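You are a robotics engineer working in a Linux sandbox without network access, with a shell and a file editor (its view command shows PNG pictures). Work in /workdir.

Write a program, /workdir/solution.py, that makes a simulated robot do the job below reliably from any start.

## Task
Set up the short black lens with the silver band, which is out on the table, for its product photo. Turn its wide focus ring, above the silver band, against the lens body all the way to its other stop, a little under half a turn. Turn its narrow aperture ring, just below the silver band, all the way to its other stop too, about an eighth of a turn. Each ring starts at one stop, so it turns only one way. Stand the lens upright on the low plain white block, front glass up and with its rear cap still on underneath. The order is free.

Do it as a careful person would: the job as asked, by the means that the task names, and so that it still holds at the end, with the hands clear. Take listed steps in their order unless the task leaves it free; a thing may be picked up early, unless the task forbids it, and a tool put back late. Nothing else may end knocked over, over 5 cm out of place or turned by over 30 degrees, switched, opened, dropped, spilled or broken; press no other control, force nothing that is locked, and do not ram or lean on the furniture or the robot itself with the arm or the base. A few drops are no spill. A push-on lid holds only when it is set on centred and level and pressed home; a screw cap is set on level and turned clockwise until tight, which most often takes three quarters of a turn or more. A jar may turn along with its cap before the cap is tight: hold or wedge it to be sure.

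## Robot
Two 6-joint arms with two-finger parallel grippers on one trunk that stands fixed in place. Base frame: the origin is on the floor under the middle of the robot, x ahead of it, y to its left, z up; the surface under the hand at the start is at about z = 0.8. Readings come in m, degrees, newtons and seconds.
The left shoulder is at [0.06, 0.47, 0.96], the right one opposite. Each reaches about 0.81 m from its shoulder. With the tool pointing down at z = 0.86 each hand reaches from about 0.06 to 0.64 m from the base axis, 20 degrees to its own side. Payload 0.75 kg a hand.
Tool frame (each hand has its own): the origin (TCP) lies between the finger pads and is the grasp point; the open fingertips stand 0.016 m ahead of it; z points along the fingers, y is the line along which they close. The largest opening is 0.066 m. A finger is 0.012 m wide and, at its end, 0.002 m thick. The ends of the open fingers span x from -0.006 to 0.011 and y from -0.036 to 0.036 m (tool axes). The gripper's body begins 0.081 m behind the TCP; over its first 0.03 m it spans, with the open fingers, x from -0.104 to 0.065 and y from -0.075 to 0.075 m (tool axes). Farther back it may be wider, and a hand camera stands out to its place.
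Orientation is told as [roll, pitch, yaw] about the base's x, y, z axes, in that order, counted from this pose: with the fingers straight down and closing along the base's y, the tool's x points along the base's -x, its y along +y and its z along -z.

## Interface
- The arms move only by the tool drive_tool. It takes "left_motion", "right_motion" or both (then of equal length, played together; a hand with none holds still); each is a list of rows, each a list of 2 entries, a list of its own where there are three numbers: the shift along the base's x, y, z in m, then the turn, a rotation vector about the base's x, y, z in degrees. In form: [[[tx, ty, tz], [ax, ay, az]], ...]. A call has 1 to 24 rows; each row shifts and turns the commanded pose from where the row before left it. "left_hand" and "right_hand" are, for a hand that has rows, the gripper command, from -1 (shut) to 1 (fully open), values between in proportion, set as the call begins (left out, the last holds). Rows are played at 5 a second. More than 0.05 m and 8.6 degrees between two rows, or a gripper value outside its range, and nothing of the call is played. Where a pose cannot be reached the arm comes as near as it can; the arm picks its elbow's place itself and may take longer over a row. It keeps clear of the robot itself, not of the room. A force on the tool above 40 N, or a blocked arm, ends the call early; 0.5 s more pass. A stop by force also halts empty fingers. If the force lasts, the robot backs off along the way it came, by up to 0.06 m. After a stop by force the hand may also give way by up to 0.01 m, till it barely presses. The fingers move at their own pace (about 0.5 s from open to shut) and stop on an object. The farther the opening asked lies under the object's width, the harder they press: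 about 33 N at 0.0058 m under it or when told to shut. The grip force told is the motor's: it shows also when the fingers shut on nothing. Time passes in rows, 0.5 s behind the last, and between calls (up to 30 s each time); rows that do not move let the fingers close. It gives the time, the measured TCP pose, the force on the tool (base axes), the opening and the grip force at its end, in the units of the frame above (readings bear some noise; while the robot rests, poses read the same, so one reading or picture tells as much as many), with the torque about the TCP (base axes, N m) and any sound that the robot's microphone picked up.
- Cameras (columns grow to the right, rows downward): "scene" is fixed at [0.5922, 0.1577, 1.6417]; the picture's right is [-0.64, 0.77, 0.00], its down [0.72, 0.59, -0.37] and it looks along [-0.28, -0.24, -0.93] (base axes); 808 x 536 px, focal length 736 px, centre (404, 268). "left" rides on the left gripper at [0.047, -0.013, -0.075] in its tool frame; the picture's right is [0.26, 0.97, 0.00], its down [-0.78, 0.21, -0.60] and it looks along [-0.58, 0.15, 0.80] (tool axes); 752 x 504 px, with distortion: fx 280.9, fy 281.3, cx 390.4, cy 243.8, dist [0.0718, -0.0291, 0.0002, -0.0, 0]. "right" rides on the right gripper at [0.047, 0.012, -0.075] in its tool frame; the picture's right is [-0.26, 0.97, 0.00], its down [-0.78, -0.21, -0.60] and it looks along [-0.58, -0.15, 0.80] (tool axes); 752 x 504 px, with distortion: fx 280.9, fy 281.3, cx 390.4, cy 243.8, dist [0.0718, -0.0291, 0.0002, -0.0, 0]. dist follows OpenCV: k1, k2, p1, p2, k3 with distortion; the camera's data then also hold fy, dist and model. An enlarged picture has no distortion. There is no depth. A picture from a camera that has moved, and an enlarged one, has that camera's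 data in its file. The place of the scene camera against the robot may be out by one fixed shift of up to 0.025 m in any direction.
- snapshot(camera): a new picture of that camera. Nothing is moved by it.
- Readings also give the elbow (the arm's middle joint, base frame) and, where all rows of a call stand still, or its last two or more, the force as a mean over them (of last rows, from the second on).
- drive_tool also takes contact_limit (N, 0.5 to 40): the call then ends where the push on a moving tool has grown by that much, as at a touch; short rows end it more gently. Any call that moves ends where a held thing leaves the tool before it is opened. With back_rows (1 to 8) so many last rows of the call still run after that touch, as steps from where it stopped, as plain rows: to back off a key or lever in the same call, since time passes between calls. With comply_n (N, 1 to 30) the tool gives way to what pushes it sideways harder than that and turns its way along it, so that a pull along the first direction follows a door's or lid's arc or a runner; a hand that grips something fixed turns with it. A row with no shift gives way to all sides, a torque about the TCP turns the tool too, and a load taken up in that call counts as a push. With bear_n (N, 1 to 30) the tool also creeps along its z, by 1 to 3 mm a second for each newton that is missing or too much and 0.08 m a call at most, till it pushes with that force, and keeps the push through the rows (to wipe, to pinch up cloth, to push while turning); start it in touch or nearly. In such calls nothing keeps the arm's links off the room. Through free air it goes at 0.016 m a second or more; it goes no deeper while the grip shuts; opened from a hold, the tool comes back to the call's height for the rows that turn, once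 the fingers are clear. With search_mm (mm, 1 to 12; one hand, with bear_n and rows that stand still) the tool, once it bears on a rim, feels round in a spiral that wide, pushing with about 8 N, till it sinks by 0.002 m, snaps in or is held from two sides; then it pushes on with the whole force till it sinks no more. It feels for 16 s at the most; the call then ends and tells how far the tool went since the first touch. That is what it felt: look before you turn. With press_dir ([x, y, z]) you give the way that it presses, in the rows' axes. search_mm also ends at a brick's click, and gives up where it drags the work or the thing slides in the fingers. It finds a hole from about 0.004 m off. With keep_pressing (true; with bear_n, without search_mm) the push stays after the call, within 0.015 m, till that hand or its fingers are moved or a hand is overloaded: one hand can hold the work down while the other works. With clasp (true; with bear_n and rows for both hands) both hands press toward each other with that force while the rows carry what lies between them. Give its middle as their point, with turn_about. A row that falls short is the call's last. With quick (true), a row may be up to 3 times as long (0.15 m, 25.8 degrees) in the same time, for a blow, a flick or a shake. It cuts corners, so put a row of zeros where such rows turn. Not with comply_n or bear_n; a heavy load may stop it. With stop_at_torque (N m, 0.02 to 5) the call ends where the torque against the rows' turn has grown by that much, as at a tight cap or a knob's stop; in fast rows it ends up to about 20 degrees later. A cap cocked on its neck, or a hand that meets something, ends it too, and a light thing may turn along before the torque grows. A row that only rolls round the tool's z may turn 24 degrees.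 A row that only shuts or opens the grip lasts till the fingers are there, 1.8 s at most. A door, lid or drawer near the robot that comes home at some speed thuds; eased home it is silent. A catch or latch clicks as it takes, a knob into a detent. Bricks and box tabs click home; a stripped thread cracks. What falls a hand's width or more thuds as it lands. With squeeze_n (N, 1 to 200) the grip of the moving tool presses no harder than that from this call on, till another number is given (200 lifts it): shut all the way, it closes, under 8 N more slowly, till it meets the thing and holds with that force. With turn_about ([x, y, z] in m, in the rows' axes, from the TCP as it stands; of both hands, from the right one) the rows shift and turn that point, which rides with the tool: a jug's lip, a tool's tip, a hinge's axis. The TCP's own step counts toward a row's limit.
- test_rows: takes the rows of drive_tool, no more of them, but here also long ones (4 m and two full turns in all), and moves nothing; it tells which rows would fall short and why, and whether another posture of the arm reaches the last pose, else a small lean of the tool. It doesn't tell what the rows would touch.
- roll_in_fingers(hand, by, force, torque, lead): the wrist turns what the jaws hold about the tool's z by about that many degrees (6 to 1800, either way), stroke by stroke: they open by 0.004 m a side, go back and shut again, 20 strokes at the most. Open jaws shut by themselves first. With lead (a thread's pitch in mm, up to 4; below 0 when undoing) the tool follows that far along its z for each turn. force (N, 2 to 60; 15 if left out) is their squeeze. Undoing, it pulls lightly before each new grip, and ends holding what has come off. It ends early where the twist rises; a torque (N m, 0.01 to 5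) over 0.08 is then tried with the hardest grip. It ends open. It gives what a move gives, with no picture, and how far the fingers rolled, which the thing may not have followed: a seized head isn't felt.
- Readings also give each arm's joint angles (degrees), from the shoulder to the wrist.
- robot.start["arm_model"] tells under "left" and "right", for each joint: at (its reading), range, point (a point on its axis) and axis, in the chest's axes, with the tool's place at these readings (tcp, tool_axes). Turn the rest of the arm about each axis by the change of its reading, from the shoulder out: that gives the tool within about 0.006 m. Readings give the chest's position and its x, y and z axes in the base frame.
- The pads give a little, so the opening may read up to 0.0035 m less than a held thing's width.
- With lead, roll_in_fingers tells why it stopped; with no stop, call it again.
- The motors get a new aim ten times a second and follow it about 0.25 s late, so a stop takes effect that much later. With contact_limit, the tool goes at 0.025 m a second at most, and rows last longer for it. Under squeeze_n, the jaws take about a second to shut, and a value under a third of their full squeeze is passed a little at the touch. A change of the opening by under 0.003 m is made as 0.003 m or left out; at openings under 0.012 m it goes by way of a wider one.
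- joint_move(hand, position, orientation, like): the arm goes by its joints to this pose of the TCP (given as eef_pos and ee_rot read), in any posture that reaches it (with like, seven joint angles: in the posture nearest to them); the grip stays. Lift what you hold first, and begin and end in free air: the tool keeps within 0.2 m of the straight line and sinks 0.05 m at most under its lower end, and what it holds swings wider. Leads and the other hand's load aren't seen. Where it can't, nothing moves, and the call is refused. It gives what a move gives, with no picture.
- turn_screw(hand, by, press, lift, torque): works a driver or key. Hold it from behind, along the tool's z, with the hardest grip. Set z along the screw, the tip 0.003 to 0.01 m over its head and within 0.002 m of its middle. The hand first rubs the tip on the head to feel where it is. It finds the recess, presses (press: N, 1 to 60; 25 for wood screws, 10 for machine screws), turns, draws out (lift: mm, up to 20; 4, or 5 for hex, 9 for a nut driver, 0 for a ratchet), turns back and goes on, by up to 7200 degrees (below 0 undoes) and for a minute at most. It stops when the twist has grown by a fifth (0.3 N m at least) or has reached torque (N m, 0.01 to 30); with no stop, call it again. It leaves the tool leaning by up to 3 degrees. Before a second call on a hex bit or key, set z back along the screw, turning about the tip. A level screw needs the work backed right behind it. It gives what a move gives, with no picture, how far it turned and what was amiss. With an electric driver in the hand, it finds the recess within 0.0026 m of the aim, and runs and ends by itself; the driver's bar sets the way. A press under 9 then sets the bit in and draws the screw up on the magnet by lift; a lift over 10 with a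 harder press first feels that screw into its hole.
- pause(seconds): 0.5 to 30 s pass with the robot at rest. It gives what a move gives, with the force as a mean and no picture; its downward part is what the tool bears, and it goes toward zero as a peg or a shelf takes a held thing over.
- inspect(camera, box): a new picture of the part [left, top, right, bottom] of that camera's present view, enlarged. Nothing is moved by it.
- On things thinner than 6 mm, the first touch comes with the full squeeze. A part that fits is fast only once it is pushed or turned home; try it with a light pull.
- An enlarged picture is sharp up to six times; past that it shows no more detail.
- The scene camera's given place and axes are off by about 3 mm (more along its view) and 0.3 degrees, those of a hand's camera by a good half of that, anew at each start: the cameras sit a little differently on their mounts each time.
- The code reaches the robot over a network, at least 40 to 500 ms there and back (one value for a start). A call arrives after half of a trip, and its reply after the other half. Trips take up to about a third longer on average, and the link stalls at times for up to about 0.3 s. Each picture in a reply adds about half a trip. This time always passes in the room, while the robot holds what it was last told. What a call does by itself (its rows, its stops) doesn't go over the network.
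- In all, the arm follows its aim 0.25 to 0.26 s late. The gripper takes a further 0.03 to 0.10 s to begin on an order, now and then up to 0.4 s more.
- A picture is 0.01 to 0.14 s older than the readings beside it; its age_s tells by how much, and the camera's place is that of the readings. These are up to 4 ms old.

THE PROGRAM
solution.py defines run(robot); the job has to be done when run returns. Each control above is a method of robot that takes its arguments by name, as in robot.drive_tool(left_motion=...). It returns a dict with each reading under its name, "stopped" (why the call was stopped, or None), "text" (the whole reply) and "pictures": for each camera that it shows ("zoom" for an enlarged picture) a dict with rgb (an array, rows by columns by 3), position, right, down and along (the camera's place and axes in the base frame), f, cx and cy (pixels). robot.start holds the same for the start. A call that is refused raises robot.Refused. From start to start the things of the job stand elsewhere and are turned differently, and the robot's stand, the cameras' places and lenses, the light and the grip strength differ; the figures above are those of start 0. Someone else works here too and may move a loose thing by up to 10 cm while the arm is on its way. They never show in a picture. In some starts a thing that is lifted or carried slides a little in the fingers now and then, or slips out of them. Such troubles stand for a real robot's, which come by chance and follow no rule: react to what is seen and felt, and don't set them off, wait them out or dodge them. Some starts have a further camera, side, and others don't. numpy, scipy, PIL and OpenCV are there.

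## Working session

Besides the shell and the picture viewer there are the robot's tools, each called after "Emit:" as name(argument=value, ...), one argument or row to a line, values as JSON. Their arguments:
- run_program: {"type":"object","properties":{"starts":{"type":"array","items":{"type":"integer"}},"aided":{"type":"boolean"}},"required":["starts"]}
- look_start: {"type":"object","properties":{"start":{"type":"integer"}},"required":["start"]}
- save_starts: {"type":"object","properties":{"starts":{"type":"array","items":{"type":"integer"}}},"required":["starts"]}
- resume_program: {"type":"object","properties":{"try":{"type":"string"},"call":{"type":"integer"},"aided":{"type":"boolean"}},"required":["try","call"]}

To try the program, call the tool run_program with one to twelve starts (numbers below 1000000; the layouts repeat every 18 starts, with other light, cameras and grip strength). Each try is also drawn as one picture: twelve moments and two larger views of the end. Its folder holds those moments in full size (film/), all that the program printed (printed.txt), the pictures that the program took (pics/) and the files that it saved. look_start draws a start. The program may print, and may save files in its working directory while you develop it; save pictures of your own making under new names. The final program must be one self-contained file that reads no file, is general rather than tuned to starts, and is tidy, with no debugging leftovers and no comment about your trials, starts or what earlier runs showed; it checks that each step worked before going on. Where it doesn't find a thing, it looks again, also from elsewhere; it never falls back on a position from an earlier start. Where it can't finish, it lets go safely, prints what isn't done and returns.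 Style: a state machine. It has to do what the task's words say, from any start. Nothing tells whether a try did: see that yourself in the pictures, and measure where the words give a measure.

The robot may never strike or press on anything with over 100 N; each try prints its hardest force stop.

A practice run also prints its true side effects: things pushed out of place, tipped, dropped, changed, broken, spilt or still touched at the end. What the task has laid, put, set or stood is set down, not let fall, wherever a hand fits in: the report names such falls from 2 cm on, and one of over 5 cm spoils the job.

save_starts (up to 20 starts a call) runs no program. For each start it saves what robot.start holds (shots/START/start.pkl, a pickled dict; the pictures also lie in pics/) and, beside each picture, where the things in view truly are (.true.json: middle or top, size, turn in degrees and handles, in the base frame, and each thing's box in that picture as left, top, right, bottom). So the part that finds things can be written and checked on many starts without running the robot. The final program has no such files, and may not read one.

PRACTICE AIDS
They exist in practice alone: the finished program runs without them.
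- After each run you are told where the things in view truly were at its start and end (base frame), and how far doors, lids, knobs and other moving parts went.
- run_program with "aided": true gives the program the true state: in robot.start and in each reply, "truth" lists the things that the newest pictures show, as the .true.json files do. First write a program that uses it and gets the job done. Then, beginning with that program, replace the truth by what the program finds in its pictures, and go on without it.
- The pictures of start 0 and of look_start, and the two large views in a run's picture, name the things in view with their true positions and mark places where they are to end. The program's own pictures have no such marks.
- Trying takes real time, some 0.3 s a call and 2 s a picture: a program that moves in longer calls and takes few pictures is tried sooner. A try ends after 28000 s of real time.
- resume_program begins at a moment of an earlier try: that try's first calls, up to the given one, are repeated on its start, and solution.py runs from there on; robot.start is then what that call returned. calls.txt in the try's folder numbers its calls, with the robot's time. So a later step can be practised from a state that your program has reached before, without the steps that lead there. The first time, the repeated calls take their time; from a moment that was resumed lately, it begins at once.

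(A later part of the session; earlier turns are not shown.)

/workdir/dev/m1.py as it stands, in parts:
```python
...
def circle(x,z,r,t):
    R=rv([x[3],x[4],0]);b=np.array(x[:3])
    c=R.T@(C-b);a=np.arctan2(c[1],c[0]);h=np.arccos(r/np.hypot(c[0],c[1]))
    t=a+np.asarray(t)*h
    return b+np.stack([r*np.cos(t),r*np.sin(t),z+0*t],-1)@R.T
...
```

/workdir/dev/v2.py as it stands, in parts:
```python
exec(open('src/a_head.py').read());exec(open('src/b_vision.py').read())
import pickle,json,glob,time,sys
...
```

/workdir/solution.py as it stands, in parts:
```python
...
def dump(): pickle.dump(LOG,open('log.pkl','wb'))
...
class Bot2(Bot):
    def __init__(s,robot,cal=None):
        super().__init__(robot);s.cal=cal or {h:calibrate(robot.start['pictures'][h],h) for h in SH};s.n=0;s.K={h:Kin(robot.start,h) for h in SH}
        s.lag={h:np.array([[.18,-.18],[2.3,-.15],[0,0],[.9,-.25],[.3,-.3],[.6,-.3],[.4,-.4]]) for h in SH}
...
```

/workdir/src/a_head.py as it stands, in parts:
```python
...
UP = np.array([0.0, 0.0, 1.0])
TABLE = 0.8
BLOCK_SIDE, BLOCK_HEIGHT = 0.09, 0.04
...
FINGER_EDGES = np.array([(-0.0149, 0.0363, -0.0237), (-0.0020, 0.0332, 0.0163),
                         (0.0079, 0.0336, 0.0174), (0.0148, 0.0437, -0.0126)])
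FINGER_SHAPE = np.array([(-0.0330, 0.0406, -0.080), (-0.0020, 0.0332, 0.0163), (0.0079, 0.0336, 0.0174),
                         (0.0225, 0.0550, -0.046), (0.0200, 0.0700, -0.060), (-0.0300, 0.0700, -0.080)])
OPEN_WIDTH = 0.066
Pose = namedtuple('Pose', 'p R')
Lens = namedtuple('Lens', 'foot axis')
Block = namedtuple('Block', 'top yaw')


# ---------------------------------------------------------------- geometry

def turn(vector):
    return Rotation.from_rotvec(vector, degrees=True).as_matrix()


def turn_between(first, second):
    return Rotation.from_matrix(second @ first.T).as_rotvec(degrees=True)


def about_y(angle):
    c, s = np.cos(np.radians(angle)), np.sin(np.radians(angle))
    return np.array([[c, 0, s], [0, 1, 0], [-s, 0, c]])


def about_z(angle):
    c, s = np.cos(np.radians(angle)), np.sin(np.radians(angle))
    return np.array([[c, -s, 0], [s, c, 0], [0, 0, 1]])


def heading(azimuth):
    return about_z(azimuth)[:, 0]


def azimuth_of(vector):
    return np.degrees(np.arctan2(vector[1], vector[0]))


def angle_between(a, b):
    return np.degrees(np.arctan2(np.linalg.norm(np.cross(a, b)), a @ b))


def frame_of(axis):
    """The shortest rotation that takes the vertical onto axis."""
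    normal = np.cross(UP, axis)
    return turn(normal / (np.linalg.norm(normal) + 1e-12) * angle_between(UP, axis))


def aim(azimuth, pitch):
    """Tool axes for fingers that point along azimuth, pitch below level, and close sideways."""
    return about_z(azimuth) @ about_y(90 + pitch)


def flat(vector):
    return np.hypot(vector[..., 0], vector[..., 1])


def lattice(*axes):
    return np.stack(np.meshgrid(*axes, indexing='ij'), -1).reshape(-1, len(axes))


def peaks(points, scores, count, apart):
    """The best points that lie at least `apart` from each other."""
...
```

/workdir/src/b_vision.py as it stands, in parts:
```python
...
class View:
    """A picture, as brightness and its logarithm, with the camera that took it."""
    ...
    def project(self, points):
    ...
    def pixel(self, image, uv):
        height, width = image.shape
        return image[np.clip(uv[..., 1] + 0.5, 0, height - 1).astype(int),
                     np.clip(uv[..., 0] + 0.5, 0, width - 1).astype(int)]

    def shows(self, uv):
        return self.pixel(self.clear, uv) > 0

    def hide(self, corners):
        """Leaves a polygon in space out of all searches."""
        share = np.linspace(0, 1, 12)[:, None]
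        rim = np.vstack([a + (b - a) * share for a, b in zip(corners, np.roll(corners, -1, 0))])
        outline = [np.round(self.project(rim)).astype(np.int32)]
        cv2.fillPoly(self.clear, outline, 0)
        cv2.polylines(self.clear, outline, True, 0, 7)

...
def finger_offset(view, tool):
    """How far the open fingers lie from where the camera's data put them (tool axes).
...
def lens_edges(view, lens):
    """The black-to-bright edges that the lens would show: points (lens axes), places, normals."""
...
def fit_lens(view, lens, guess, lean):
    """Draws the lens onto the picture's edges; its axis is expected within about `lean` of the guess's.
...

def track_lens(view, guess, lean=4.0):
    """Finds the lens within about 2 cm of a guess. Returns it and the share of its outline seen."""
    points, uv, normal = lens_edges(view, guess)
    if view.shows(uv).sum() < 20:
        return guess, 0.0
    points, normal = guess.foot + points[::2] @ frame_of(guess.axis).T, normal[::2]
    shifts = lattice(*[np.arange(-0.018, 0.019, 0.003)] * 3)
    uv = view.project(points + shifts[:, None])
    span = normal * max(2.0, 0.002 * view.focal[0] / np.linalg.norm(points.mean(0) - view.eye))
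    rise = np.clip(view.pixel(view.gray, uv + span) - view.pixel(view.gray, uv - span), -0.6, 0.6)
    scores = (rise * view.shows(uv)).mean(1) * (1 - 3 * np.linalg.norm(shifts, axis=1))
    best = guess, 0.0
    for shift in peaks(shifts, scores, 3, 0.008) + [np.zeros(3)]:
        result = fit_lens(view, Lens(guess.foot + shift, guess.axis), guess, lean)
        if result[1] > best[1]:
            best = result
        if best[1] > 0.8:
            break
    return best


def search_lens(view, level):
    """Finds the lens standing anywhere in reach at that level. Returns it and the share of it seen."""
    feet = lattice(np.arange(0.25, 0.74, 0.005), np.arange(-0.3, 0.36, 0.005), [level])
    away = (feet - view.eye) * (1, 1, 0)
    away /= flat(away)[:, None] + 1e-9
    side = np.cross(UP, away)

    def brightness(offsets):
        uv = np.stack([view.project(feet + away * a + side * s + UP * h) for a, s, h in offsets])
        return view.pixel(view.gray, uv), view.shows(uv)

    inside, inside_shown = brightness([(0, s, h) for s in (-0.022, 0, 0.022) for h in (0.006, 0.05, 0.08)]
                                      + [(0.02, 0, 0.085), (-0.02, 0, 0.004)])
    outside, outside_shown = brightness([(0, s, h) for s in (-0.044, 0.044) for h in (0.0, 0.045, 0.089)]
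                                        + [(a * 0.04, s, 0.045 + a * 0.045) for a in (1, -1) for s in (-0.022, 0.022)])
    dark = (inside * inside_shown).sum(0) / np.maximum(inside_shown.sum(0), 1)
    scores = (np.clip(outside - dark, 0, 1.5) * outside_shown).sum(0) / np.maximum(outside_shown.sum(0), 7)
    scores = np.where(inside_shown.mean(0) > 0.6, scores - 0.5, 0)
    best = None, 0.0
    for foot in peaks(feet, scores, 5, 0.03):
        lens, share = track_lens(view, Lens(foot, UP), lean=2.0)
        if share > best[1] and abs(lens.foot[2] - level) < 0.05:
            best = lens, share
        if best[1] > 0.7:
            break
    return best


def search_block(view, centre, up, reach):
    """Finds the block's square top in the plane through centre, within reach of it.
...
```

```bash
cd /workdir; python3 - <<'E'
s=open('src/b_vision.py').read()
old=s[s.index("def track_lens"):s.index("def search_lens")]
new='''def track_lens(view, guess, lean=4.0, reach=0.018):
    """Finds the lens within reach of a guess. Returns it and the share of its outline seen."""
    points, uv, normal = lens_edges(view, guess)
    if view.shows(uv).sum() < 20:
        return guess, 0.0
    points, normal = guess.foot + points[::2] @ frame_of(guess.axis).T, normal[::2]
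    shifts = lattice(*[np.linspace(-reach, reach, 13)] * 3)
    uv = view.project(points + shifts[:, None])
    span = normal * max(2.0, reach / 9 * view.focal[0] / np.linalg.norm(points.mean(0) - view.eye))
    rise = np.clip(view.pixel(view.gray, uv + span) - view.pixel(view.gray, uv - span), -0.6, 0.6)
    scores = (rise * view.shows(uv)).mean(1) * (1 - 0.05 * np.linalg.norm(shifts, axis=1) / reach)
    best = guess, 0.0
    for shift in peaks(shifts, scores, 3, reach / 2) + [np.zeros(3)]:
        start = Lens(guess.foot + shift, guess.axis)
        result = track_lens(view, start, lean) if reach > 0.02 else fit_lens(view, start, guess, lean)
        if result[1] > best[1]:
            best = result
        if best[1] > 0.7:
            break
    return best


'''
s=s.replace(old,new)
s=s.replace("""    scores = (np.clip(outside - dark, 0, 1.5) * outside_shown).sum(0) / np.maximum(outside_shown.sum(0), 7)
    scores = np.where(inside_shown.mean(0) > 0.6, scores - 0.5, 0)
""","""    scores = (np.clip(outside - dark, 0, 1.5) * outside_shown).mean(0) - 0.5
    scores *= (inside_shown.mean(0) > 0.8) & (np.linalg.norm(feet - view.eye, axis=1) < view.focal[0] / 500)
""")
s=s.replace("abs(lens.foot[2] - level) < 0.05","abs(lens.foot[2] - level) < 0.06")
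open('src/b_vision.py','w').write(s)
E
cat > src/c_arm.py <<'E'
# ---------------------------------------------------------------- arms

class Trouble(Exception):
    """A step did not go as planned."""


class Arm:
    """One arm with its gripper and camera.

    Joints are waist, shoulder, elbow, forearm twist, wrist bend and wrist roll. They sag and
    stick, so every move leads them by their friction and ends with a small fading shake that
    leaves them in the middle of their dead bands, where they stay."""

    SHAKE = (1.1, 1.1, -0.9, -0.9, 0.7, 0.7, 0, 0)
    LIMITS = np.array([120, 90, 160, 165, 104, 172])

    def __init__(self, robot, side, readings):
        self.robot, self.side, self.readings = robot, side, readings
        model, chest = robot.start['arm_model'][side], np.array(robot.start['chest position'])
        points = np.array(model['point'])
        self.shoulder = chest + points[1]
        self.upper, self.fore, self.hand = np.linalg.norm(
            np.diff([points[1], points[3], points[5], model['tcp']], axis=0), axis=1)
        self.sense = np.sign(model['axis'][0][2])
        self.bend_sign = 1
        self.command = self.pose
        self.bias = np.zeros(6)
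        self.held_width = None
        view, tool = View(robot.start['pictures'][side]), self.pose
        self.mount = Pose(tool.R.T @ (view.eye - tool.p), view.axes @ tool.R)
        self.finger_shift, self.finger_share = finger_offset(view, tool)

    # readings

    @property
    def pose(self):
        angles = Rotation.from_euler('xyz', self.readings[self.side + '_ee_rot'], degrees=True)
        return Pose(np.array(self.readings[self.side + '_eef_pos']), angles.as_matrix() @ about_y(180))

    @property
    def width(self):
        return self.readings[self.side + '_width']

    @property
    def twist(self):
        """Torque on the tool about the vertical."""
        return self.readings[self.side + '_ft_torque'][2]

    def look(self):
        """A picture from the hand's camera, placed so that it is true to the fingers."""
        view = View(self.robot.snapshot(camera=self.side)['pictures'][self.side])
        axes = view.axes.T @ self.mount.R
        tool = Pose(view.eye - axes @ self.mount.p, axes)
        if self.finger_share < 0.95 and self.width > OPEN_WIDTH - 0.0003:
            shift, share = finger_offset(view, tool)
            if share > self.finger_share:
                self.finger_shift, self.finger_share = shift, share
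        view.eye -= tool.R @ self.finger_shift * (self.finger_share > 0.5)
        shape = FINGER_SHAPE - (0, (OPEN_WIDTH - self.width) / 2, 0)
        for side in (1, -1):
            view.hide(tool.p + (shape * (1, side, 1)) @ tool.R.T)
        return view

    # kinematics

    def pose_at(self, q):
        upper, fore = about_z(q[0]) @ about_y(q[1]), about_z(q[0]) @ about_y(q[1] + q[2])
        tool = fore @ about_z(q[3]) @ about_y(q[4]) @ about_z(q[5])
        return Pose(self.shoulder + upper[:, 2] * self.upper + fore[:, 2] * self.fore + tool[:, 2] * self.hand, tool)

    def joints_for(self, pose):
        wrist = pose.p - pose.R[:, 2] * self.hand - self.shoulder
        span, a, b = np.linalg.norm(wrist), self.upper, self.fore
        cosines = [(a * a + span * span - b * b) / (2 * a * span), (span * span - a * a - b * b) / (2 * a * b)]
        inner, elbow = np.degrees(np.arccos(np.clip(cosines, -1, 1)))
        waist, shoulder = azimuth_of(wrist), angle_between(UP, wrist) - inner
        rest, sign = (about_z(waist) @ about_y(shoulder + elbow)).T @ pose.R, self.bend_sign
        return np.array([waist, shoulder, elbow, azimuth_of(rest[:, 2] * sign), sign * angle_between(UP, rest[:, 2]),
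                         azimuth_of(rest[2] * (-sign, sign, 0))])

    def reaches(self, pose, margin=1.0):
        """Whether the pose is clear of the joints' limits, a straight elbow and a straight wrist."""
        q = self.joints_for(pose)
        return (abs(q) < self.LIMITS).all() and q[2] > 12 + 20 * margin and abs(q[4]) > 5 + 15 * margin

    def friction(self, q):
        """Sag and half the dead band of each joint."""
        tool = self.pose_at(q)
        wrist = flat(tool.p - tool.R[:, 2] * self.hand - self.shoulder)
        sag = np.array([0, 3.3 * wrist + flat(tool.p - self.shoulder) - 0.75, 0.5, 0, 0.2 * flat(tool.R[:, 2]), 0])
        if self.held_width:
            reach = flat(tool.p - self.shoulder)
            sag += LENS_SAG * (0, reach, reach - self.upper * np.sin(np.radians(q[1])), 0, 0, 0)
        return sag + self.bias, np.array([0.2, 0.2 + 2.15 * wrist, 0.47, 0.25, 0.35, 0.3])

    # motion

    def note(self, reply):
        self.readings.update(reply)
        if reply['stopped']:
            self.command = self.pose
            raise Trouble(f'{self.side} arm stopped: {reply["stopped"]}')

    def rows_through(self, path):
        rows = []
        for pose in map(self.pose_at, path):
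            shift, spin = pose.p - self.command.p, turn_between(self.command.R, pose.R)
            parts = int(max(np.linalg.norm(shift) / 0.049, np.linalg.norm(spin) / 8.5)) + 1
            rows += [[(shift / parts).tolist(), (spin / parts).tolist()]] * parts
            self.command = pose
        return rows

    def play(self, path, **options):
        rows = self.rows_through(path)
        for chunk in np.array_split(np.arange(len(rows)), (len(rows) + 23) // 24):
            self.note(self.robot.drive_tool(**{self.side + '_motion': [rows[i] for i in chunk]}, **options))
        if self.held_width and self.width < self.held_width - 0.004:
            raise Trouble(f'the lens has left the {self.side} hand')

    def line_to(self, goal, step, lead=None):
        """Joint commands along the straight line to goal, and how far each then leads into its dead band."""
        start = self.pose
        spin = turn_between(start.R, goal.R)
        count = int(max(np.linalg.norm(goal.p - start.p) / step, np.linalg.norm(spin) / 6)) + 1
        q, lead, path = self.joints_for(start), np.zeros(6) if lead is None else lead, []
        for share in np.arange(1, count + 1) / count:
            pose = Pose(start.p + (goal.p - start.p) * share, turn(spin * share) @ start.R)
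            if not self.reaches(pose, margin=0):
                raise Trouble(f'the {self.side} arm cannot reach there')
            last, q = q, self.joints_for(pose)
            sag, band = self.friction(q)
            lead = np.clip(lead + (q - last) / 0.2, -0.85, 0.85)
            path.append(q - sag + lead * band)
        return path, lead

    def move(self, goal, step=0.025, tolerance=0.01):
        """Goes straight to goal, till the tool is within tolerance, and half of it across the fingers."""
        q = self.joints_for(goal)
        for _ in range(5):
            path, lead = self.line_to(goal, step)
            sag, band = self.friction(q)
            self.play(path + [q - sag + band * np.where(lead < 0, -1, 1) * size for size in self.SHAKE])
            self.bias += np.clip(self.joints_for(self.pose) - q, -1, 1) * (0.3, 0.6, 0.5, 0.2, 0.4, 0.2)
            miss = self.pose.p - goal.p
            if np.linalg.norm(miss) < tolerance and abs(miss @ goal.R[:, 1]) < tolerance / 2:
                break

    def shift(self, by, **options):
        self.move(Pose(self.pose.p + by, self.pose.R), **options)

    def swing(self, goal, bend_sign):
        """Goes to goal by the joints, through free air, into the posture with that wrist bend."""
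        self.bend_sign = bend_sign
        q = self.joints_for(goal)
        like = [q[0] * self.sense, q[1] - 11, 0, q[2] + 11, q[3] * self.sense, q[4], q[5] * self.sense]
        angles = Rotation.from_matrix(goal.R @ about_y(180)).as_euler('xyz', degrees=True)
        reply = self.robot.joint_move(hand=self.side, position=goal.p.tolist(), orientation=angles.tolist(),
                                      like=[float(angle) for angle in like])
        self.command, self.bias = goal, np.zeros(6)
        self.note(reply)

    def at_ease(self):
        """The joint command under which the arm stays where it is without pushing."""
        q = self.joints_for(self.pose)
        return q - self.friction(q)[0]

    def roll_path(self, by, rows):
        q = self.joints_for(self.command)
        return [q - np.eye(6)[5] * by * (row + 1) / rows for row in range(rows)]

    def roll(self, by, speed=8.0):
        """Turns the downward tool anticlockwise, seen from above, by its last joint alone."""
        path = self.roll_path(by, int(abs(by) / speed) + 1)
        self.play(path + path[-1:])

    def close(self, squeeze):
        self.play([self.joints_for(self.command)] * 6, **{self.side + '_hand': -1, 'squeeze_n': squeeze})

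    def open(self):
        self.held_width = None
        self.play([self.at_ease()] * 4, **{self.side + '_hand': 1})

    def touch_down(self, drop):
        """Lowers what the hand holds by about drop, till it stands."""
        floor = self.pose.p[2] - drop
        if drop > 0.012:
            self.shift(-UP * (drop - 0.008), step=0.008)
        start, heights = self.pose, []
        for depth in np.arange(0.004, start.p[2] - floor + 0.04, 0.004):
            q = self.joints_for(Pose(start.p - UP * depth, start.R))
            sag, band = self.friction(q)
            lead = np.clip((q - self.joints_for(start)) / 0.3, -0.85, 0.85)
            self.play([q - sag + lead * band] * 2)
            heights.append(self.pose.p[2])
            if len(heights) > 2 and heights[-3] - heights[-1] < 0.0025 and heights[-1] - start.p[2] + depth > 0.007:
                return
        raise Trouble('found nothing to set the lens on')


E
cat > src/d_job.py <<'E'
# ---------------------------------------------------------------- the job

def hold_pose(lens, azimuth, pitch, height, contact):
    """The tool's pose that puts `contact` (tool axes) on the lens's axis at that height."""
    axes = frame_of(lens.axis) @ aim(azimuth, pitch)
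    return Pose(lens.foot + lens.axis * height - axes @ contact, axes)


def barrel_pose(lens, azimuth, pitch):
    return hold_pose(lens, azimuth, pitch, 0.0835, (0.001 if pitch == 90 else 0.0027, 0, 0.011))


def ring_pose(lens, azimuth, ring):
    """The fingertips' upper corners lie on the ring, a little short of its widest place."""
    short = Lens(lens.foot - heading(azimuth) * ring.short, lens.axis)
    return hold_pose(short, azimuth, ring.pitch, ring.height, FINGER_EDGES[1] * (1, 0, 1))


def distance_to_line(point, start, end):
    way = (end - start) * (1, 1, 0)
    return flat(start + way * np.clip((point - start) @ way / (way @ way + 1e-9), 0, 1) - point)


class Job:
    """The state machine: each state is a method that returns the next one."""

    def __init__(self, robot):
        self.robot = robot
        readings = dict(robot.start)
        self.left, self.right = Arm(robot, 'left', readings), Arm(robot, 'right', readings)
        self.lens = self.block = None
        self.azimuth = 0.0          # along which the right hand comes to the lens
        self.rest_height = TABLE    # of the holding tool, when the lens would stand
        self.in_hand = None         # the lens in the holding tool's axes
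        self.turned = {ring: 0.0 for ring in RINGS}
        self.rings_left = list(RINGS)
        self.placed = False

    def run(self):
        state, troubles = self.survey, 0
        while state and troubles <= MOST_TROUBLES:
            try:
                state = state()
            except (Trouble, self.robot.Refused) as trouble:
                print(f'{state.__name__}: {trouble}')
                troubles += 1
                self.let_go()
                state = self.survey
        undone = [f'the {ring.name} ring is not at its other stop' for ring in self.rings_left]
        undone += ['the lens is not standing on the block'] * (not self.placed)
        print('Not done: ' + '; '.join(undone) if undone else 'Done.')

    # seeing

    def fixed_views(self):
        for camera in ('scene', 'side'):
            if camera in self.robot.start['pictures']:
                yield View(self.robot.snapshot(camera=camera)['pictures'][camera])

    def all_views(self):
        """Pictures from the fixed cameras, then from the left hand in several places."""
        yield from self.fixed_views()
        for azimuth, out in ((-42, 0.40), (-60, 0.48), (-25, 0.45), (-50, 0.55), (-75, 0.45)):
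            place = self.left.shoulder + heading(azimuth) * out
            self.left.move(Pose(np.r_[place[:2], TABLE + 0.26], aim(azimuth, 62)), step=0.04, tolerance=0.03)
            yield self.left.look()

    def see_lens(self, arm, reach=0.018):
        """Follows the lens with a hand's camera."""
        lens, share = track_lens(arm.look(), self.lens, reach=reach)
        if share < 0.5 or angle_between(lens.axis, UP) > 14:
            raise Trouble(f'the {arm.side} camera does not show the lens where it was')
        self.lens = lens

    def see_block(self, view):
        block, share = search_block(view, np.array([0.5, 0.0, TABLE + BLOCK_HEIGHT]), UP, 0.32)
        if share > 0.4:
            self.block = block
        return share > 0.4

    def lens_in_hand(self, arm):
        tool = arm.pose
        return Lens(tool.p + tool.R @ self.in_hand.foot, tool.R @ self.in_hand.axis)

    def check_hold(self, arm):
        """Sees how the lens sits in the hand now, and that the fingers still have enough of it."""
        before = self.lens = self.lens_in_hand(arm)
        self.see_lens(arm)
        tool = arm.pose
        self.in_hand = Lens(tool.R.T @ (self.lens.foot - tool.p), tool.R.T @ self.lens.axis)
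        self.rest_height += before.foot[2] - self.lens.foot[2]
        if (tool.p + tool.R @ FINGER_EDGES[2] - self.lens.foot) @ self.lens.axis > 0.085:
            raise Trouble('the lens has slid to the fingertips')

    # moving

    def park(self, arm):
        side = np.sign(arm.shoulder[1])
        azimuth, out, height, pitch = (-48, 0.34, 0.27, 75) if side > 0 else (42, 0.40, 0.23, 10)
        place = arm.shoulder + heading(azimuth) * out
        goal = Pose(np.r_[place[:2], TABLE + height], aim(azimuth, pitch))
        if np.linalg.norm(arm.pose.p - goal.p) > 0.03 or np.linalg.norm(turn_between(arm.pose.R, goal.R)) > 8 \
                or not arm.bias.any():
            arm.swing(goal, int(side))

    def rise(self, arm):
        """Takes the hand up, clear of the lens's top."""
        gap = TABLE + 0.16 - arm.pose.p[2]
        if gap > -0.04:
            arm.shift(UP * max(gap, 0.04), step=0.008)

    def home_in(self, arm, pose_for, stages):
        """Brings the hand to pose_for(lens) by stages of (offset, tolerance), looking at each."""
        for number, (offset, tolerance) in enumerate(stages):
            for _ in range(4):
                goal = pose_for(self.lens)
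                arm.move(Pose(goal.p + offset, goal.R), step=(0.03, 0.012, 0.005)[number], tolerance=tolerance * 0.8)
                self.see_lens(arm, reach=0.018 if number else 0.045)
                miss = pose_for(self.lens).p + offset - arm.pose.p
                if np.linalg.norm(miss) < tolerance and abs(miss @ goal.R[:, 1]) < tolerance * 0.6:
                    break
                if number == len(stages) - 1 and np.linalg.norm(miss) > 0.008:
                    raise Trouble('the lens is not between the fingers')
            else:
                raise Trouble(f'the {arm.side} hand does not come to the lens')

    def take(self, arm, azimuth, pitch):
        """Grips the standing lens by its front barrel."""
        self.home_in(arm, lambda lens: barrel_pose(lens, azimuth, pitch),
                     [(UP * 0.07, 0.02), (UP * 0.022, 0.003), (UP * 0, 0.003)])
        arm.close(8)
        arm.close(200)
        if not 0.057 < arm.width < 0.061:
            raise Trouble('the fingers are not on the barrel')
        tool = arm.pose
        arm.held_width, self.rest_height = arm.width, tool.p[2]
        self.in_hand = Lens(tool.R.T @ (self.lens.foot - tool.p), tool.R.T @ self.lens.axis)

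    def lift(self, arm, height):
        arm.shift(UP * (self.rest_height + height - arm.pose.p[2]), step=0.008, tolerance=0.004)
        self.check_hold(arm)

    def set_down(self, arm):
        arm.touch_down(arm.pose.p[2] - self.rest_height)
        self.lens = self.lens_in_hand(arm)
        arm.open()
        self.rise(arm)

    def release_ring(self):
        """Opens the right hand and draws it back. The lens rolls on meanwhile, so that a brushing
        finger can only turn the ring toward its new stop."""
        left, right = self.left, self.right
        left.play([left.at_ease()] * 2)
        right.open()
        start = right.pose
        back, _ = right.line_to(Pose(start.p - heading(self.azimuth) * 0.012, start.R), 0.0025)
        rows = right.rows_through(back)
        left.note(self.robot.drive_tool(right_motion=rows,
                                        left_motion=left.rows_through(left.roll_path(-6 * len(rows), len(rows)))))
        right.shift(-heading(self.azimuth) * 0.035, step=0.01)

    def let_go(self):
        """Sets the lens down if it is held, and takes both hands clear of it."""
        def right_off_ring():
            if self.left.held_width and flat(self.right.pose.p - self.left.pose.p) < 0.07:
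                self.right.open()
                self.right.shift(-heading(self.azimuth) * 0.05, step=0.01)

        def put_down(arm):
            if arm.held_width and arm.width > arm.held_width - 0.004:
                arm.touch_down(arm.pose.p[2] - self.rest_height)

        steps = [right_off_ring]
        for arm in (self.right, self.left):
            steps += [lambda arm=arm: put_down(arm), arm.open, lambda arm=arm: self.rise(arm)]
        for step in steps + [lambda: self.park(self.right), lambda: self.park(self.left)]:
            try:
                step()
            except (Trouble, self.robot.Refused) as trouble:
                print(f'letting go: {trouble}')

    # planning

    def room_beside_block(self, foot, azimuth):
        """How far the block's middle is from the way of the camera under the right hand."""
        way = heading(azimuth)
        return distance_to_line(self.block.top, foot - way * 0.075, foot - way * 0.19)

    def best_azimuth(self, foot):
        """The right hand's best way to rings of a lens at foot, as (cost, azimuth); None if there is none."""
        lens, choices = Lens(np.r_[foot[:2], TABLE + 0.02], UP), []
        for azimuth in range(0, 61, 10):
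            room = self.room_beside_block(foot, azimuth)
            if room > 0.11 and all(self.right.reaches(ring_pose(lens, azimuth, ring)) for ring in RINGS):
                choices.append((max(0, 0.15 - room) + abs(azimuth - 40) / 2000, azimuth))
        return min(choices, default=None)

    def workable(self, foot, margin):
        above = barrel_pose(Lens(np.r_[foot[:2], TABLE + 0.035], UP), 40, 90)
        return self.left.reaches(above, margin) and self.best_azimuth(foot)

    def work_spot(self):
        """The nearest place where both hands can work on the lens."""
        foot, choices = self.lens.foot, []
        for spot in lattice(np.arange(0.38, 0.53, 0.01), np.arange(0.02, 0.22, 0.01), [foot[2]]):
            way = flat(spot - self.block.top) > 0.125 and self.workable(spot, 1.3)
            if way:
                choices.append((flat(spot - foot) + way[0] + 3 * max(0, min(foot[0], 0.46) - spot[0]), tuple(spot)))
        if not choices:
            raise Trouble('there is no room to work on the lens')
        return np.array(min(choices)[1])

    def plan_carry(self, arms, start, goal):
        """A hand, a pitch and the azimuths at both ends with which to carry the lens from start to goal."""
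        for arm, pitch in arms:
            for swerve in (0, -15, -30, -45) if arm is self.left else (-15, -30, -45, 0):
                for end_swerve in (swerve, -25, -45):
                    ends = np.array([azimuth_of(start - arm.shoulder) + swerve,
                                     azimuth_of(goal - arm.shoulder) + end_swerve])
                    way = [(start + (goal - start) * share + UP * height, ends @ (1 - share, share))
                           for share, height in ((0, 0), (0, 0.07), (0.25, 0), (0.5, 0), (0.75, 0), (1, 0), (1, 0.05))]
                    if all(arm.reaches(barrel_pose(Lens(foot, UP), azimuth, pitch), 0.7) for foot, azimuth in way):
                        return arm, pitch, *ends
        raise Trouble('the lens is out of reach')

    # states

    def survey(self):
        self.park(self.right)
        self.park(self.left)
        lens, block_seen = None, False
        for view in self.all_views():
            block_seen = block_seen or self.see_block(view)
            if lens is None:
                found, share = search_lens(view, TABLE)
                lens = found if share > 0.6 else None
            if lens and block_seen:
                self.lens = Lens(np.r_[lens.foot[:2], TABLE], UP)
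                return self.choose
        raise Trouble('the lens is not in sight' if lens is None else 'the block is not in sight')

    def choose(self):
        if not self.rings_left:
            return self.carry
        return self.hold if self.workable(self.lens.foot, 0.8) else self.fetch

    def fetch(self):
        """Brings the lens to where both hands can work on it."""
        spot = self.work_spot()
        arms = [(self.left, 70), (self.left, 60), (self.left, 50), (self.right, 25), (self.left, 40), (self.left, 32)]
        arm, pitch, first, last = self.plan_carry(arms, self.lens.foot, spot)
        self.take(arm, first, pitch)
        start = self.lens.foot
        in_the_way = distance_to_line(self.block.top, start, spot) < min(0.12, flat(self.block.top - start) - 0.005)
        self.lift(arm, 0.012 + BLOCK_HEIGHT * in_the_way)
        self.slide_lens(arm, np.r_[spot[:2], self.lens.foot[2]], last - first)
        self.set_down(arm)
        if arm is self.right:
            self.park(arm)
        return self.choose

    def slide_lens(self, arm, foot, spin=0.0):
        """Carries the held lens's foot to that place, turning it about the vertical on the way."""
        axes = about_z(spin) @ arm.pose.R
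        arm.move(Pose(foot - axes @ self.in_hand.foot, axes), step=0.012, tolerance=0.004)
        self.check_hold(arm)

    def hold(self):
        """The left hand takes the lens from above."""
        self.azimuth = self.best_azimuth(self.lens.foot)[1]
        self.take(self.left, self.azimuth + 20, 90)
        return self.turn_ring

    def turn_ring(self):
        left, right, ring = self.left, self.right, self.rings_left[0]
        yaw, roll = azimuth_of(-left.pose.R[:, 0]), left.joints_for(left.command)[5]
        left.roll(min(self.azimuth + ring.lead - yaw, roll + 165))
        self.lift(left, ring.lift)
        back = -heading(self.azimuth)
        self.home_in(right, lambda lens: ring_pose(lens, self.azimuth, ring),
                     [(back * 0.07 + UP * 0.03, 0.02), (back * 0.025, 0.004), (back * 0, 0.003)])
        right.close(ring.squeeze)
        width = right.width
        if not ring.widths[0] < width < ring.widths[1]:
            raise Trouble(f'the fingers are not on the {ring.name} ring')
        turned = 0
        while turned < ring.span + 20:
            step = 15 if turned < ring.span - 50 else 3
            left.roll(-step, speed=5)
            turned += step
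            if right.width < width - 0.0012:
                break
        self.release_ring()
        self.rings_left.remove(ring)
        return self.turn_ring if self.rings_left else self.put_back

    def put_back(self):
        self.right.shift(-heading(self.azimuth) * 0.03 + UP * 0.05)
        self.check_hold(self.left)
        self.set_down(self.left)
        return self.survey

    def carry(self):
        """The right hand takes the lens and brings it over the block."""
        right = self.right
        _, pitch, first, last = self.plan_carry([(right, 25), (right, 18)], self.lens.foot, self.block.top)
        seen = self.lens.foot
        self.take(right, first, pitch)
        goal = self.block.top + (self.lens.foot - seen) * (1, 1, 0)
        self.lift(right, BLOCK_HEIGHT + 0.014)
        self.rest_height += BLOCK_HEIGHT
        self.slide_lens(right, np.r_[goal[:2], self.lens.foot[2]], last - first)
        return self.place

    def watch_block(self, clearance):
        """From the left hand: the lens, and the block's middle from its foot."""
        left, foot = self.left, self.lens.foot
        azimuth = azimuth_of(foot - left.shoulder)
        out = min(flat(foot - left.shoulder) - 0.19, 0.57)
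        goal = Pose(np.r_[(left.shoulder + heading(azimuth) * out)[:2], TABLE + 0.24], aim(azimuth, 60))
        if np.linalg.norm(left.pose.p - goal.p) > 0.03:
            left.move(goal, step=0.03, tolerance=0.03)
        view = left.look()
        lens, share = track_lens(view, self.lens, reach=0.045)
        if share < 0.5:
            raise Trouble('the left camera does not show the lens')
        block, share = search_block(view, lens.foot - lens.axis * clearance, lens.axis, 0.15)
        if share < 0.25:
            raise Trouble('the left camera does not show the block')
        return lens, (block.top - lens.foot) * (1, 1, 0)

    def place(self):
        right = self.right
        for _ in range(4):
            _, miss = self.watch_block(right.pose.p[2] - self.rest_height)
            if flat(miss) < 0.006:
                self.set_down(right)
                return self.check
            self.slide_lens(right, self.lens.foot + miss)
        raise Trouble('the lens does not come over the block')

    def check(self):
        self.right.shift(-heading(azimuth_of(self.right.pose.R[:, 2])) * 0.08 + UP * 0.03)
        lens, miss = self.watch_block(0)
        if flat(miss) > 0.016 or angle_between(lens.axis, UP) > 10:
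            raise Trouble('the lens does not stand in the middle of the block')
        self.placed = True
        self.park(self.right)
        self.park(self.left)


def run(robot):
    Job(robot).run()
E
python3 - <<'E'
s=open('/workdir/src/a_head.py').read()
s=s.replace("""Block = namedtuple('Block', 'top yaw')
""","""Block = namedtuple('Block', 'top yaw')
Ring = namedtuple('Ring', 'name span height short pitch widths squeeze lift lead')

# For each ring: its travel; the height of the pinch on the lens and how far short of the lens's axis
# the fingertips end; the right hand's pitch; the openings that tell a good pinch, and its force; how
# high the lens is held meanwhile; and how far the left hand begins turned from the right one's way.
RINGS = (Ring('aperture', 45, 0.0200, 0.001, 20, (0.0610, 0.0637), 20, 0.030, 20),
         Ring('focus', 150, 0.0600, 0.007, 12, (0.0635, 0.0660), 20, 0.012, 85))

LENS_SAG = np.array(0.9)
MOST_TROUBLES = 0
""")
open('/workdir/src/a_head.py','w').write(s)
E
cat > dev/wrap.py <<'E'


# ======== dev wrapper
import pickle, time
np.set_printoptions(precision=1, suppress=True, linewidth=200)
LOG=[];TR={};NP=[0];FULL=open('trace.txt','w')
def P(*a): print(*a,file=FULL,flush=True)
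def tr():
    o=''
    if 'rear lens cap' in TR:
        t=TR['rear lens cap'];o+=f" cap{t['centre']} y{t['yaw']} t{t['tilt']}"
    for n,k in(('focus ring','foc'),('fixed telephoto aperture ring','ap')):
        if n in TR:o+=f" {k} {TR[n]['now']}"
    return o
class Spy:
    def __init__(s,r): s.r=r;s.start=r.start;s.Refused=r.Refused;s.n=0;LOG.append(('start',{},r.start))
    def __getattr__(s,name):
        def f(**k):
            r=getattr(s.r,name)(**k);s.n+=1;LOG.append((name,k,r))
            for t in r.get('truth',[]): TR[t['name']]=t
            if name!='snapshot':
                for h in('left','right'):
                    if h+'_motion' in k or k.get('hand')==h:
                        ex=[l for l in r['text'].split('\n') if l.split(':')[0] not in r]
                        P(f"  #{s.n} {r['time']:.0f}s {name[:5]} {h[0]} n{len(k.get(h+'_motion',[]))} p{np.array(r[h+'_eef_pos'])*1e3} F{np.array(r[h+'_force'])} Tz {r['left_ft_torque'][2]:.2f} {r['right_ft_torque'][2]:.2f} w {r['left_width']*1e3:.1f} {r['right_width']*1e3:.1f} q{np.delete(r[h+'_joint angles'],2)}",k.get(h+'_hand',''),r['stopped'] or '',ex or '',tr() if r.get('truth') else '')
            return r
        return f
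def overlay(view,lens=None,block=None,up=UP):
    im=cv2.cvtColor((255*((view.light-12).clip(0)/255.)**.6).astype('uint8'),cv2.COLOR_GRAY2BGR);im[...,0]=np.where(view.clear>0,im[...,0],120)
    if lens is not None:
        for p in lens_edges(view,lens)[1]: cv2.circle(im,tuple(np.clip(np.round(p),-999,9999).astype(int).tolist()),0,(0,255,0),-1)
    if block is not None:
        c=np.array([[1,1,0],[1,-1,0],[-1,-1,0],[-1,1,0]])*.045@(frame_of(up)@about_z(block.yaw)).T+block.top
        for p in view.project(c): cv2.circle(im,tuple(np.clip(np.round(p),-999,9999).astype(int).tolist()),2,(0,0,255),-1)
    NP[0]+=1;cv2.imwrite(f'v{NP[0]:03d}.jpg',im);return NP[0]
DEPTH=[0]
def spy_fn(name):
    f=globals()[name]
    def g(view,*a,**k):
        DEPTH[0]+=1
        try: r=f(view,*a,**k)
        finally: DEPTH[0]-=1
        if DEPTH[0]==0:
            if isinstance(r[0],Lens): P(f' {name} v{overlay(view,lens=r[0])} foot{r[0].foot*1e3} tilt{np.degrees(r[0].axis[:2])} share {r[1]:.2f}',tr())
            elif r[0] is None: P(f' {name} v{overlay(view)} none')
            else: P(f' {name} v{overlay(view,block=r[0],up=a[1])} top{r[0].top*1e3} yaw {r[0].yaw} share {r[1]:.2f}',TR.get('low display block',{}).get('centre',''))
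        return r
    globals()[name]=g
for n in('track_lens','search_lens','search_block'): spy_fn(n)
def spy_m(cls,name,after=None):
    f=getattr(cls,name)
    def g(self,*a,**k):
        if not after: P(name.upper(),[getattr(x,'side',x) for x in a if not callable(x) and not isinstance(x,list)])
        r=f(self,*a,**k)
        if after: after(self,*a,**k)
        return r
    g.__name__=name;setattr(cls,name,g)
for n in 'survey fetch hold turn_ring put_back carry place check take lift set_down release_ring let_go stand_up'.split():
    if hasattr(Job,n): spy_m(Job,n)
spy_m(Arm,'move',lambda s,goal,**k:P(f'   move {s.side[0]} miss{(s.pose.p-goal.p)*1e3} rot{turn_between(goal.R,s.pose.R)} bias{np.round(s.bias,1)}'))
def run(robot):
    spy=Spy(robot)
    try:
        j=Job(spy);P('cal',j.left.finger_shift*1e3,j.left.finger_share,j.right.finger_shift*1e3,j.right.finger_share);j.run()
    finally: pickle.dump(LOG,open('log.pkl','wb'))
E
cat > build.sh <<'E'
#!/bin/bash
cd /workdir
cat src/a_head.py src/b_vision.py src/c_arm.py src/d_job.py > final.py
if [ "$1" = final ]; then cp final.py solution.py; else cat final.py dev/wrap.py > solution.py; fi
python3 -m py_compile solution.py
E
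chmod +x build.sh; ./build.sh
cat > dev/k2.py <<'E'
exec(open('final.py').read())
import pickle,json,glob,time
np.set_printoptions(precision=3,suppress=True,linewidth=200)
class R: pass
for s in range(18):
    r=R();r.start=pickle.load(open(f'shots/{s}/start.pkl','rb'));j=Job(r);T={}
    for f in glob.glob(f'shots/{s}/pics/*.true.json'):
        for t in json.load(open(f))['things']: T[t['name']]=t
    if s==0:
        for a in(j.left,j.right): q=a.joints_for(a.pose);print(q,r.start[a.side+'_joint angles'],a.pose_at(q).p-a.pose.p,a.sense,a.upper,a.fore,a.hand)
    j.right.bend_sign=-1
    j.lens=Lens(np.array(T['fixed telephoto lens']['centre'])-[0,0,.048],UP);j.block=Block(np.array(T['low display block']['centre'])+[0,0,.02],0)
    t0=time.time();o=f'{s:2d} L{j.lens.foot[:2]} B{j.block.top[:2]} '
    if not j.workable(j.lens.foot,.8):
        spot=j.work_spot();a,p,f,l=j.plan_carry([(j.left,70),(j.left,60),(j.left,50),(j.right,25),(j.left,40),(j.left,32)],j.lens.foot,spot)
        o+=f'spot{spot[:2]} {a.side} {p} {f:.0f} {l:.0f} ';j.lens=Lens(spot,UP)
    c,az=j.best_azimuth(j.lens.foot);o+=f'az {az} room {j.room_beside_block(j.lens.foot,az):.3f} '
    a,p,f,l=j.plan_carry([(j.right,25),(j.right,18)],j.lens.foot,j.block.top);o+=f'carry {p} {f:.0f} {l:.0f}'
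    print(o,np.round(j.right.joints_for(ring_pose(j.lens,az,RINGS[0]))),'%.1fs'%(time.time()-t0))
E
python3 dev/k2.py
```

```text
[-50.941  23.204  66.817   0.006  90.619 -50.839] [51.0, 11.9, 0.0, 78.1, 0.0, 90.7, 50.9] [-0.  0.  0.] -1.0 0.3058532000813462 0.30003138169198235 0.1998139384527516
[51.04  23.814 61.863 -0.068 95.04  50.932] [51.1, 12.6, 0.0, 73.1, -0.1, 95.1, 50.9] [0. 0. 0.] 1.0 0.3058198816296939 0.3000845547508235 0.19981594030507172
 0 L[0.49 0.09] B[ 0.509 -0.076] spot[0.47 0.11] left 70 -41 -41 az 40 room 0.168 carry 25 40 26 [ 61.  67.  62.  49. -26. -39.] 0.6s
 1 L[0.49 0.04] B[ 0.539 -0.118] spot[0.46 0.1 ] left 70 -45 -43 az 40 room 0.218 carry 25 40 21 [ 61.  65.  67.  46. -28. -35.] 0.6s
 2 L[0.44 0.09] B[ 0.452 -0.107] az 40 room 0.159 carry 25 41 28 [ 62.  62.  73.  44. -31. -32.] 0.0s
 3 L[0.44 0.09] B[ 0.47  -0.073] az 30 room 0.157 carry 25 41 29 [ 66.  65.  67.  66. -37. -47.] 0.0s
 4 L[0.54 0.14] B[0.552 0.02 ] spot[0.5  0.15] left 70 -35 -36 az 30 room 0.149 carry 25 40 30 [ 63.  82.  31.  92. -31. -80.] 0.6s
 5 L[0.49 0.04] B[ 0.531 -0.127] spot[0.46 0.1 ] left 70 -45 -43 az 40 room 0.220 carry 25 40 21 [ 61.  65.  67.  46. -28. -35.] 0.6s
 6 L[0.49 0.09] B[ 0.514 -0.07 ] spot[0.47 0.11] left 70 -41 -41 az 40 room 0.166 carry 25 40 26 [ 61.  67.  62.  49. -26. -39.] 0.6s
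 7 L[0.54 0.04] B[ 0.573 -0.118] spot[0.47 0.11] left 60 -42 -41 az 40 room 0.241 carry 25 40 19 [ 61.  67.  62.  49. -26. -39.] 0.6s
 8 L[0.44 0.09] B[ 0.465 -0.085] az 40 room 0.150 carry 25 41 29 [ 63.  62.  73.  44. -31. -32.] 0.0s
 9 L[0.49 0.09] B[ 0.512 -0.049] spot[0.47 0.11] left 70 -41 -41 az 40 room 0.149 carry 25 40 28 [ 61.  67.  62.  49. -26. -39.] 0.6s
10 L[0.44 0.14] B[0.471 0.009] az 20 room 0.146 carry 25 43 34 [ 71.  79.  36.  95. -47. -74.] 0.0s
11 L[0.49 0.09] B[ 0.532 -0.063] spot[0.47 0.11] left 70 -41 -41 az 40 room 0.173 carry 25 40 26 [ 61.  67.  62.  49. -26. -39.] 0.6s
12 L[0.44 0.09] B[ 0.485 -0.04 ] az 20 room 0.156 carry 25 41 30 [ 69.  69.  58.  82. -46. -58.] 0.0s
13 L[0.49 0.09] B[ 0.531 -0.114] spot[0.47 0.11] left 70 -41 -41 az 40 room 0.211 carry 25 40 22 [ 61.  67.  62.  49. -26. -39.] 0.6s
14 L[0.54 0.04] B[ 0.57 -0.1 ] spot[0.47 0.11] left 60 -42 -41 az 40 room 0.226 carry 25 40 21 [ 61.  67.  62.  49. -26. -39.] 0.4s
15 L[0.49 0.09] B[ 0.5   -0.087] spot[0.47 0.11] left 70 -41 -41 az 40 room 0.170 carry 25 40 26 [ 61.  67.  62.  49. -26. -39.] 0.4s
16 L[0.49 0.04] B[ 0.502 -0.152] spot[0.46 0.1 ] left 70 -45 -43 az 40 room 0.220 carry 25 40 21 [ 61.  65.  67.  46. -28. -35.] 0.4s
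17 L[0.54 0.04] B[ 0.584 -0.098] spot[0.47 0.11] left 60 -42 -41 az 40 room 0.234 carry 25 40 20 [ 61.  67.  62.  49. -26. -39.] 0.4s
```

Emit:
run_program(
  starts=[3],
  aided=true,
)

```text
start 3: the program ran to its end; ended at 89 s after 39 calls; force stops 0; side effects: none; picture: runs/008_start3/film.png
truly, at the start (base frame, m): focus ring middle [0.44, 0.09, 0.857], turned to 0.0 degrees (shut 0.0, open 150.0); fixed telephoto aperture ring middle [0.44, 0.09, 0.818], turned to 0.0 degrees (shut 0.0, open 45.0); rear lens cap middle [0.44, 0.09, 0.806], turned -90.0 degrees; low display block middle [0.47, -0.073, 0.82], turned -96.0 degrees; fixed telephoto lens middle [0.44, 0.09, 0.848], turned -90.0 degrees; zip pull middle [0.612, 0.32, 0.86], turned -169.0 degrees
truly, at the end (base frame, m): focus ring middle [0.464, 0.118, 0.857], turned to 0.0 degrees (shut 0.0, open 150.0); fixed telephoto aperture ring middle [0.464, 0.118, 0.818], turned to 0.0 degrees (shut 0.0, open 45.0); rear lens cap middle [0.464, 0.118, 0.806], turned -93.0 degrees; low display block middle [0.47, -0.073, 0.82], turned -96.0 degrees; fixed telephoto lens middle [0.464, 0.118, 0.848], turned -92.0 degrees; fifty-five millimetre lens cap middle [0.6, -0.42, 0.802], turned -90.0 degrees; zip pull middle [0.612, 0.32, 0.86], turned -169.0 degrees; memory card middle [0.736, -0.273, 0.801], turned -100.0 degrees; camera battery middle [0.756, -0.176, 0.806], turned -82.0 degrees
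truly, parts that move: focus ring turns from 0 (shut) to 150 (open) degrees: 0 at the start, 0 to 0 on the way, 0 at the end; fixed telephoto aperture ring turns from 0 (shut) to 45 (open) degrees: 0 at the start, 0 to 0 on the way, 0 at the end
turn_ring: the fingers are not on the aperture ring
Not done: the aperture ring is not at its other stop; the focus ring is not at its other stop; the lens is not standing on the block
```

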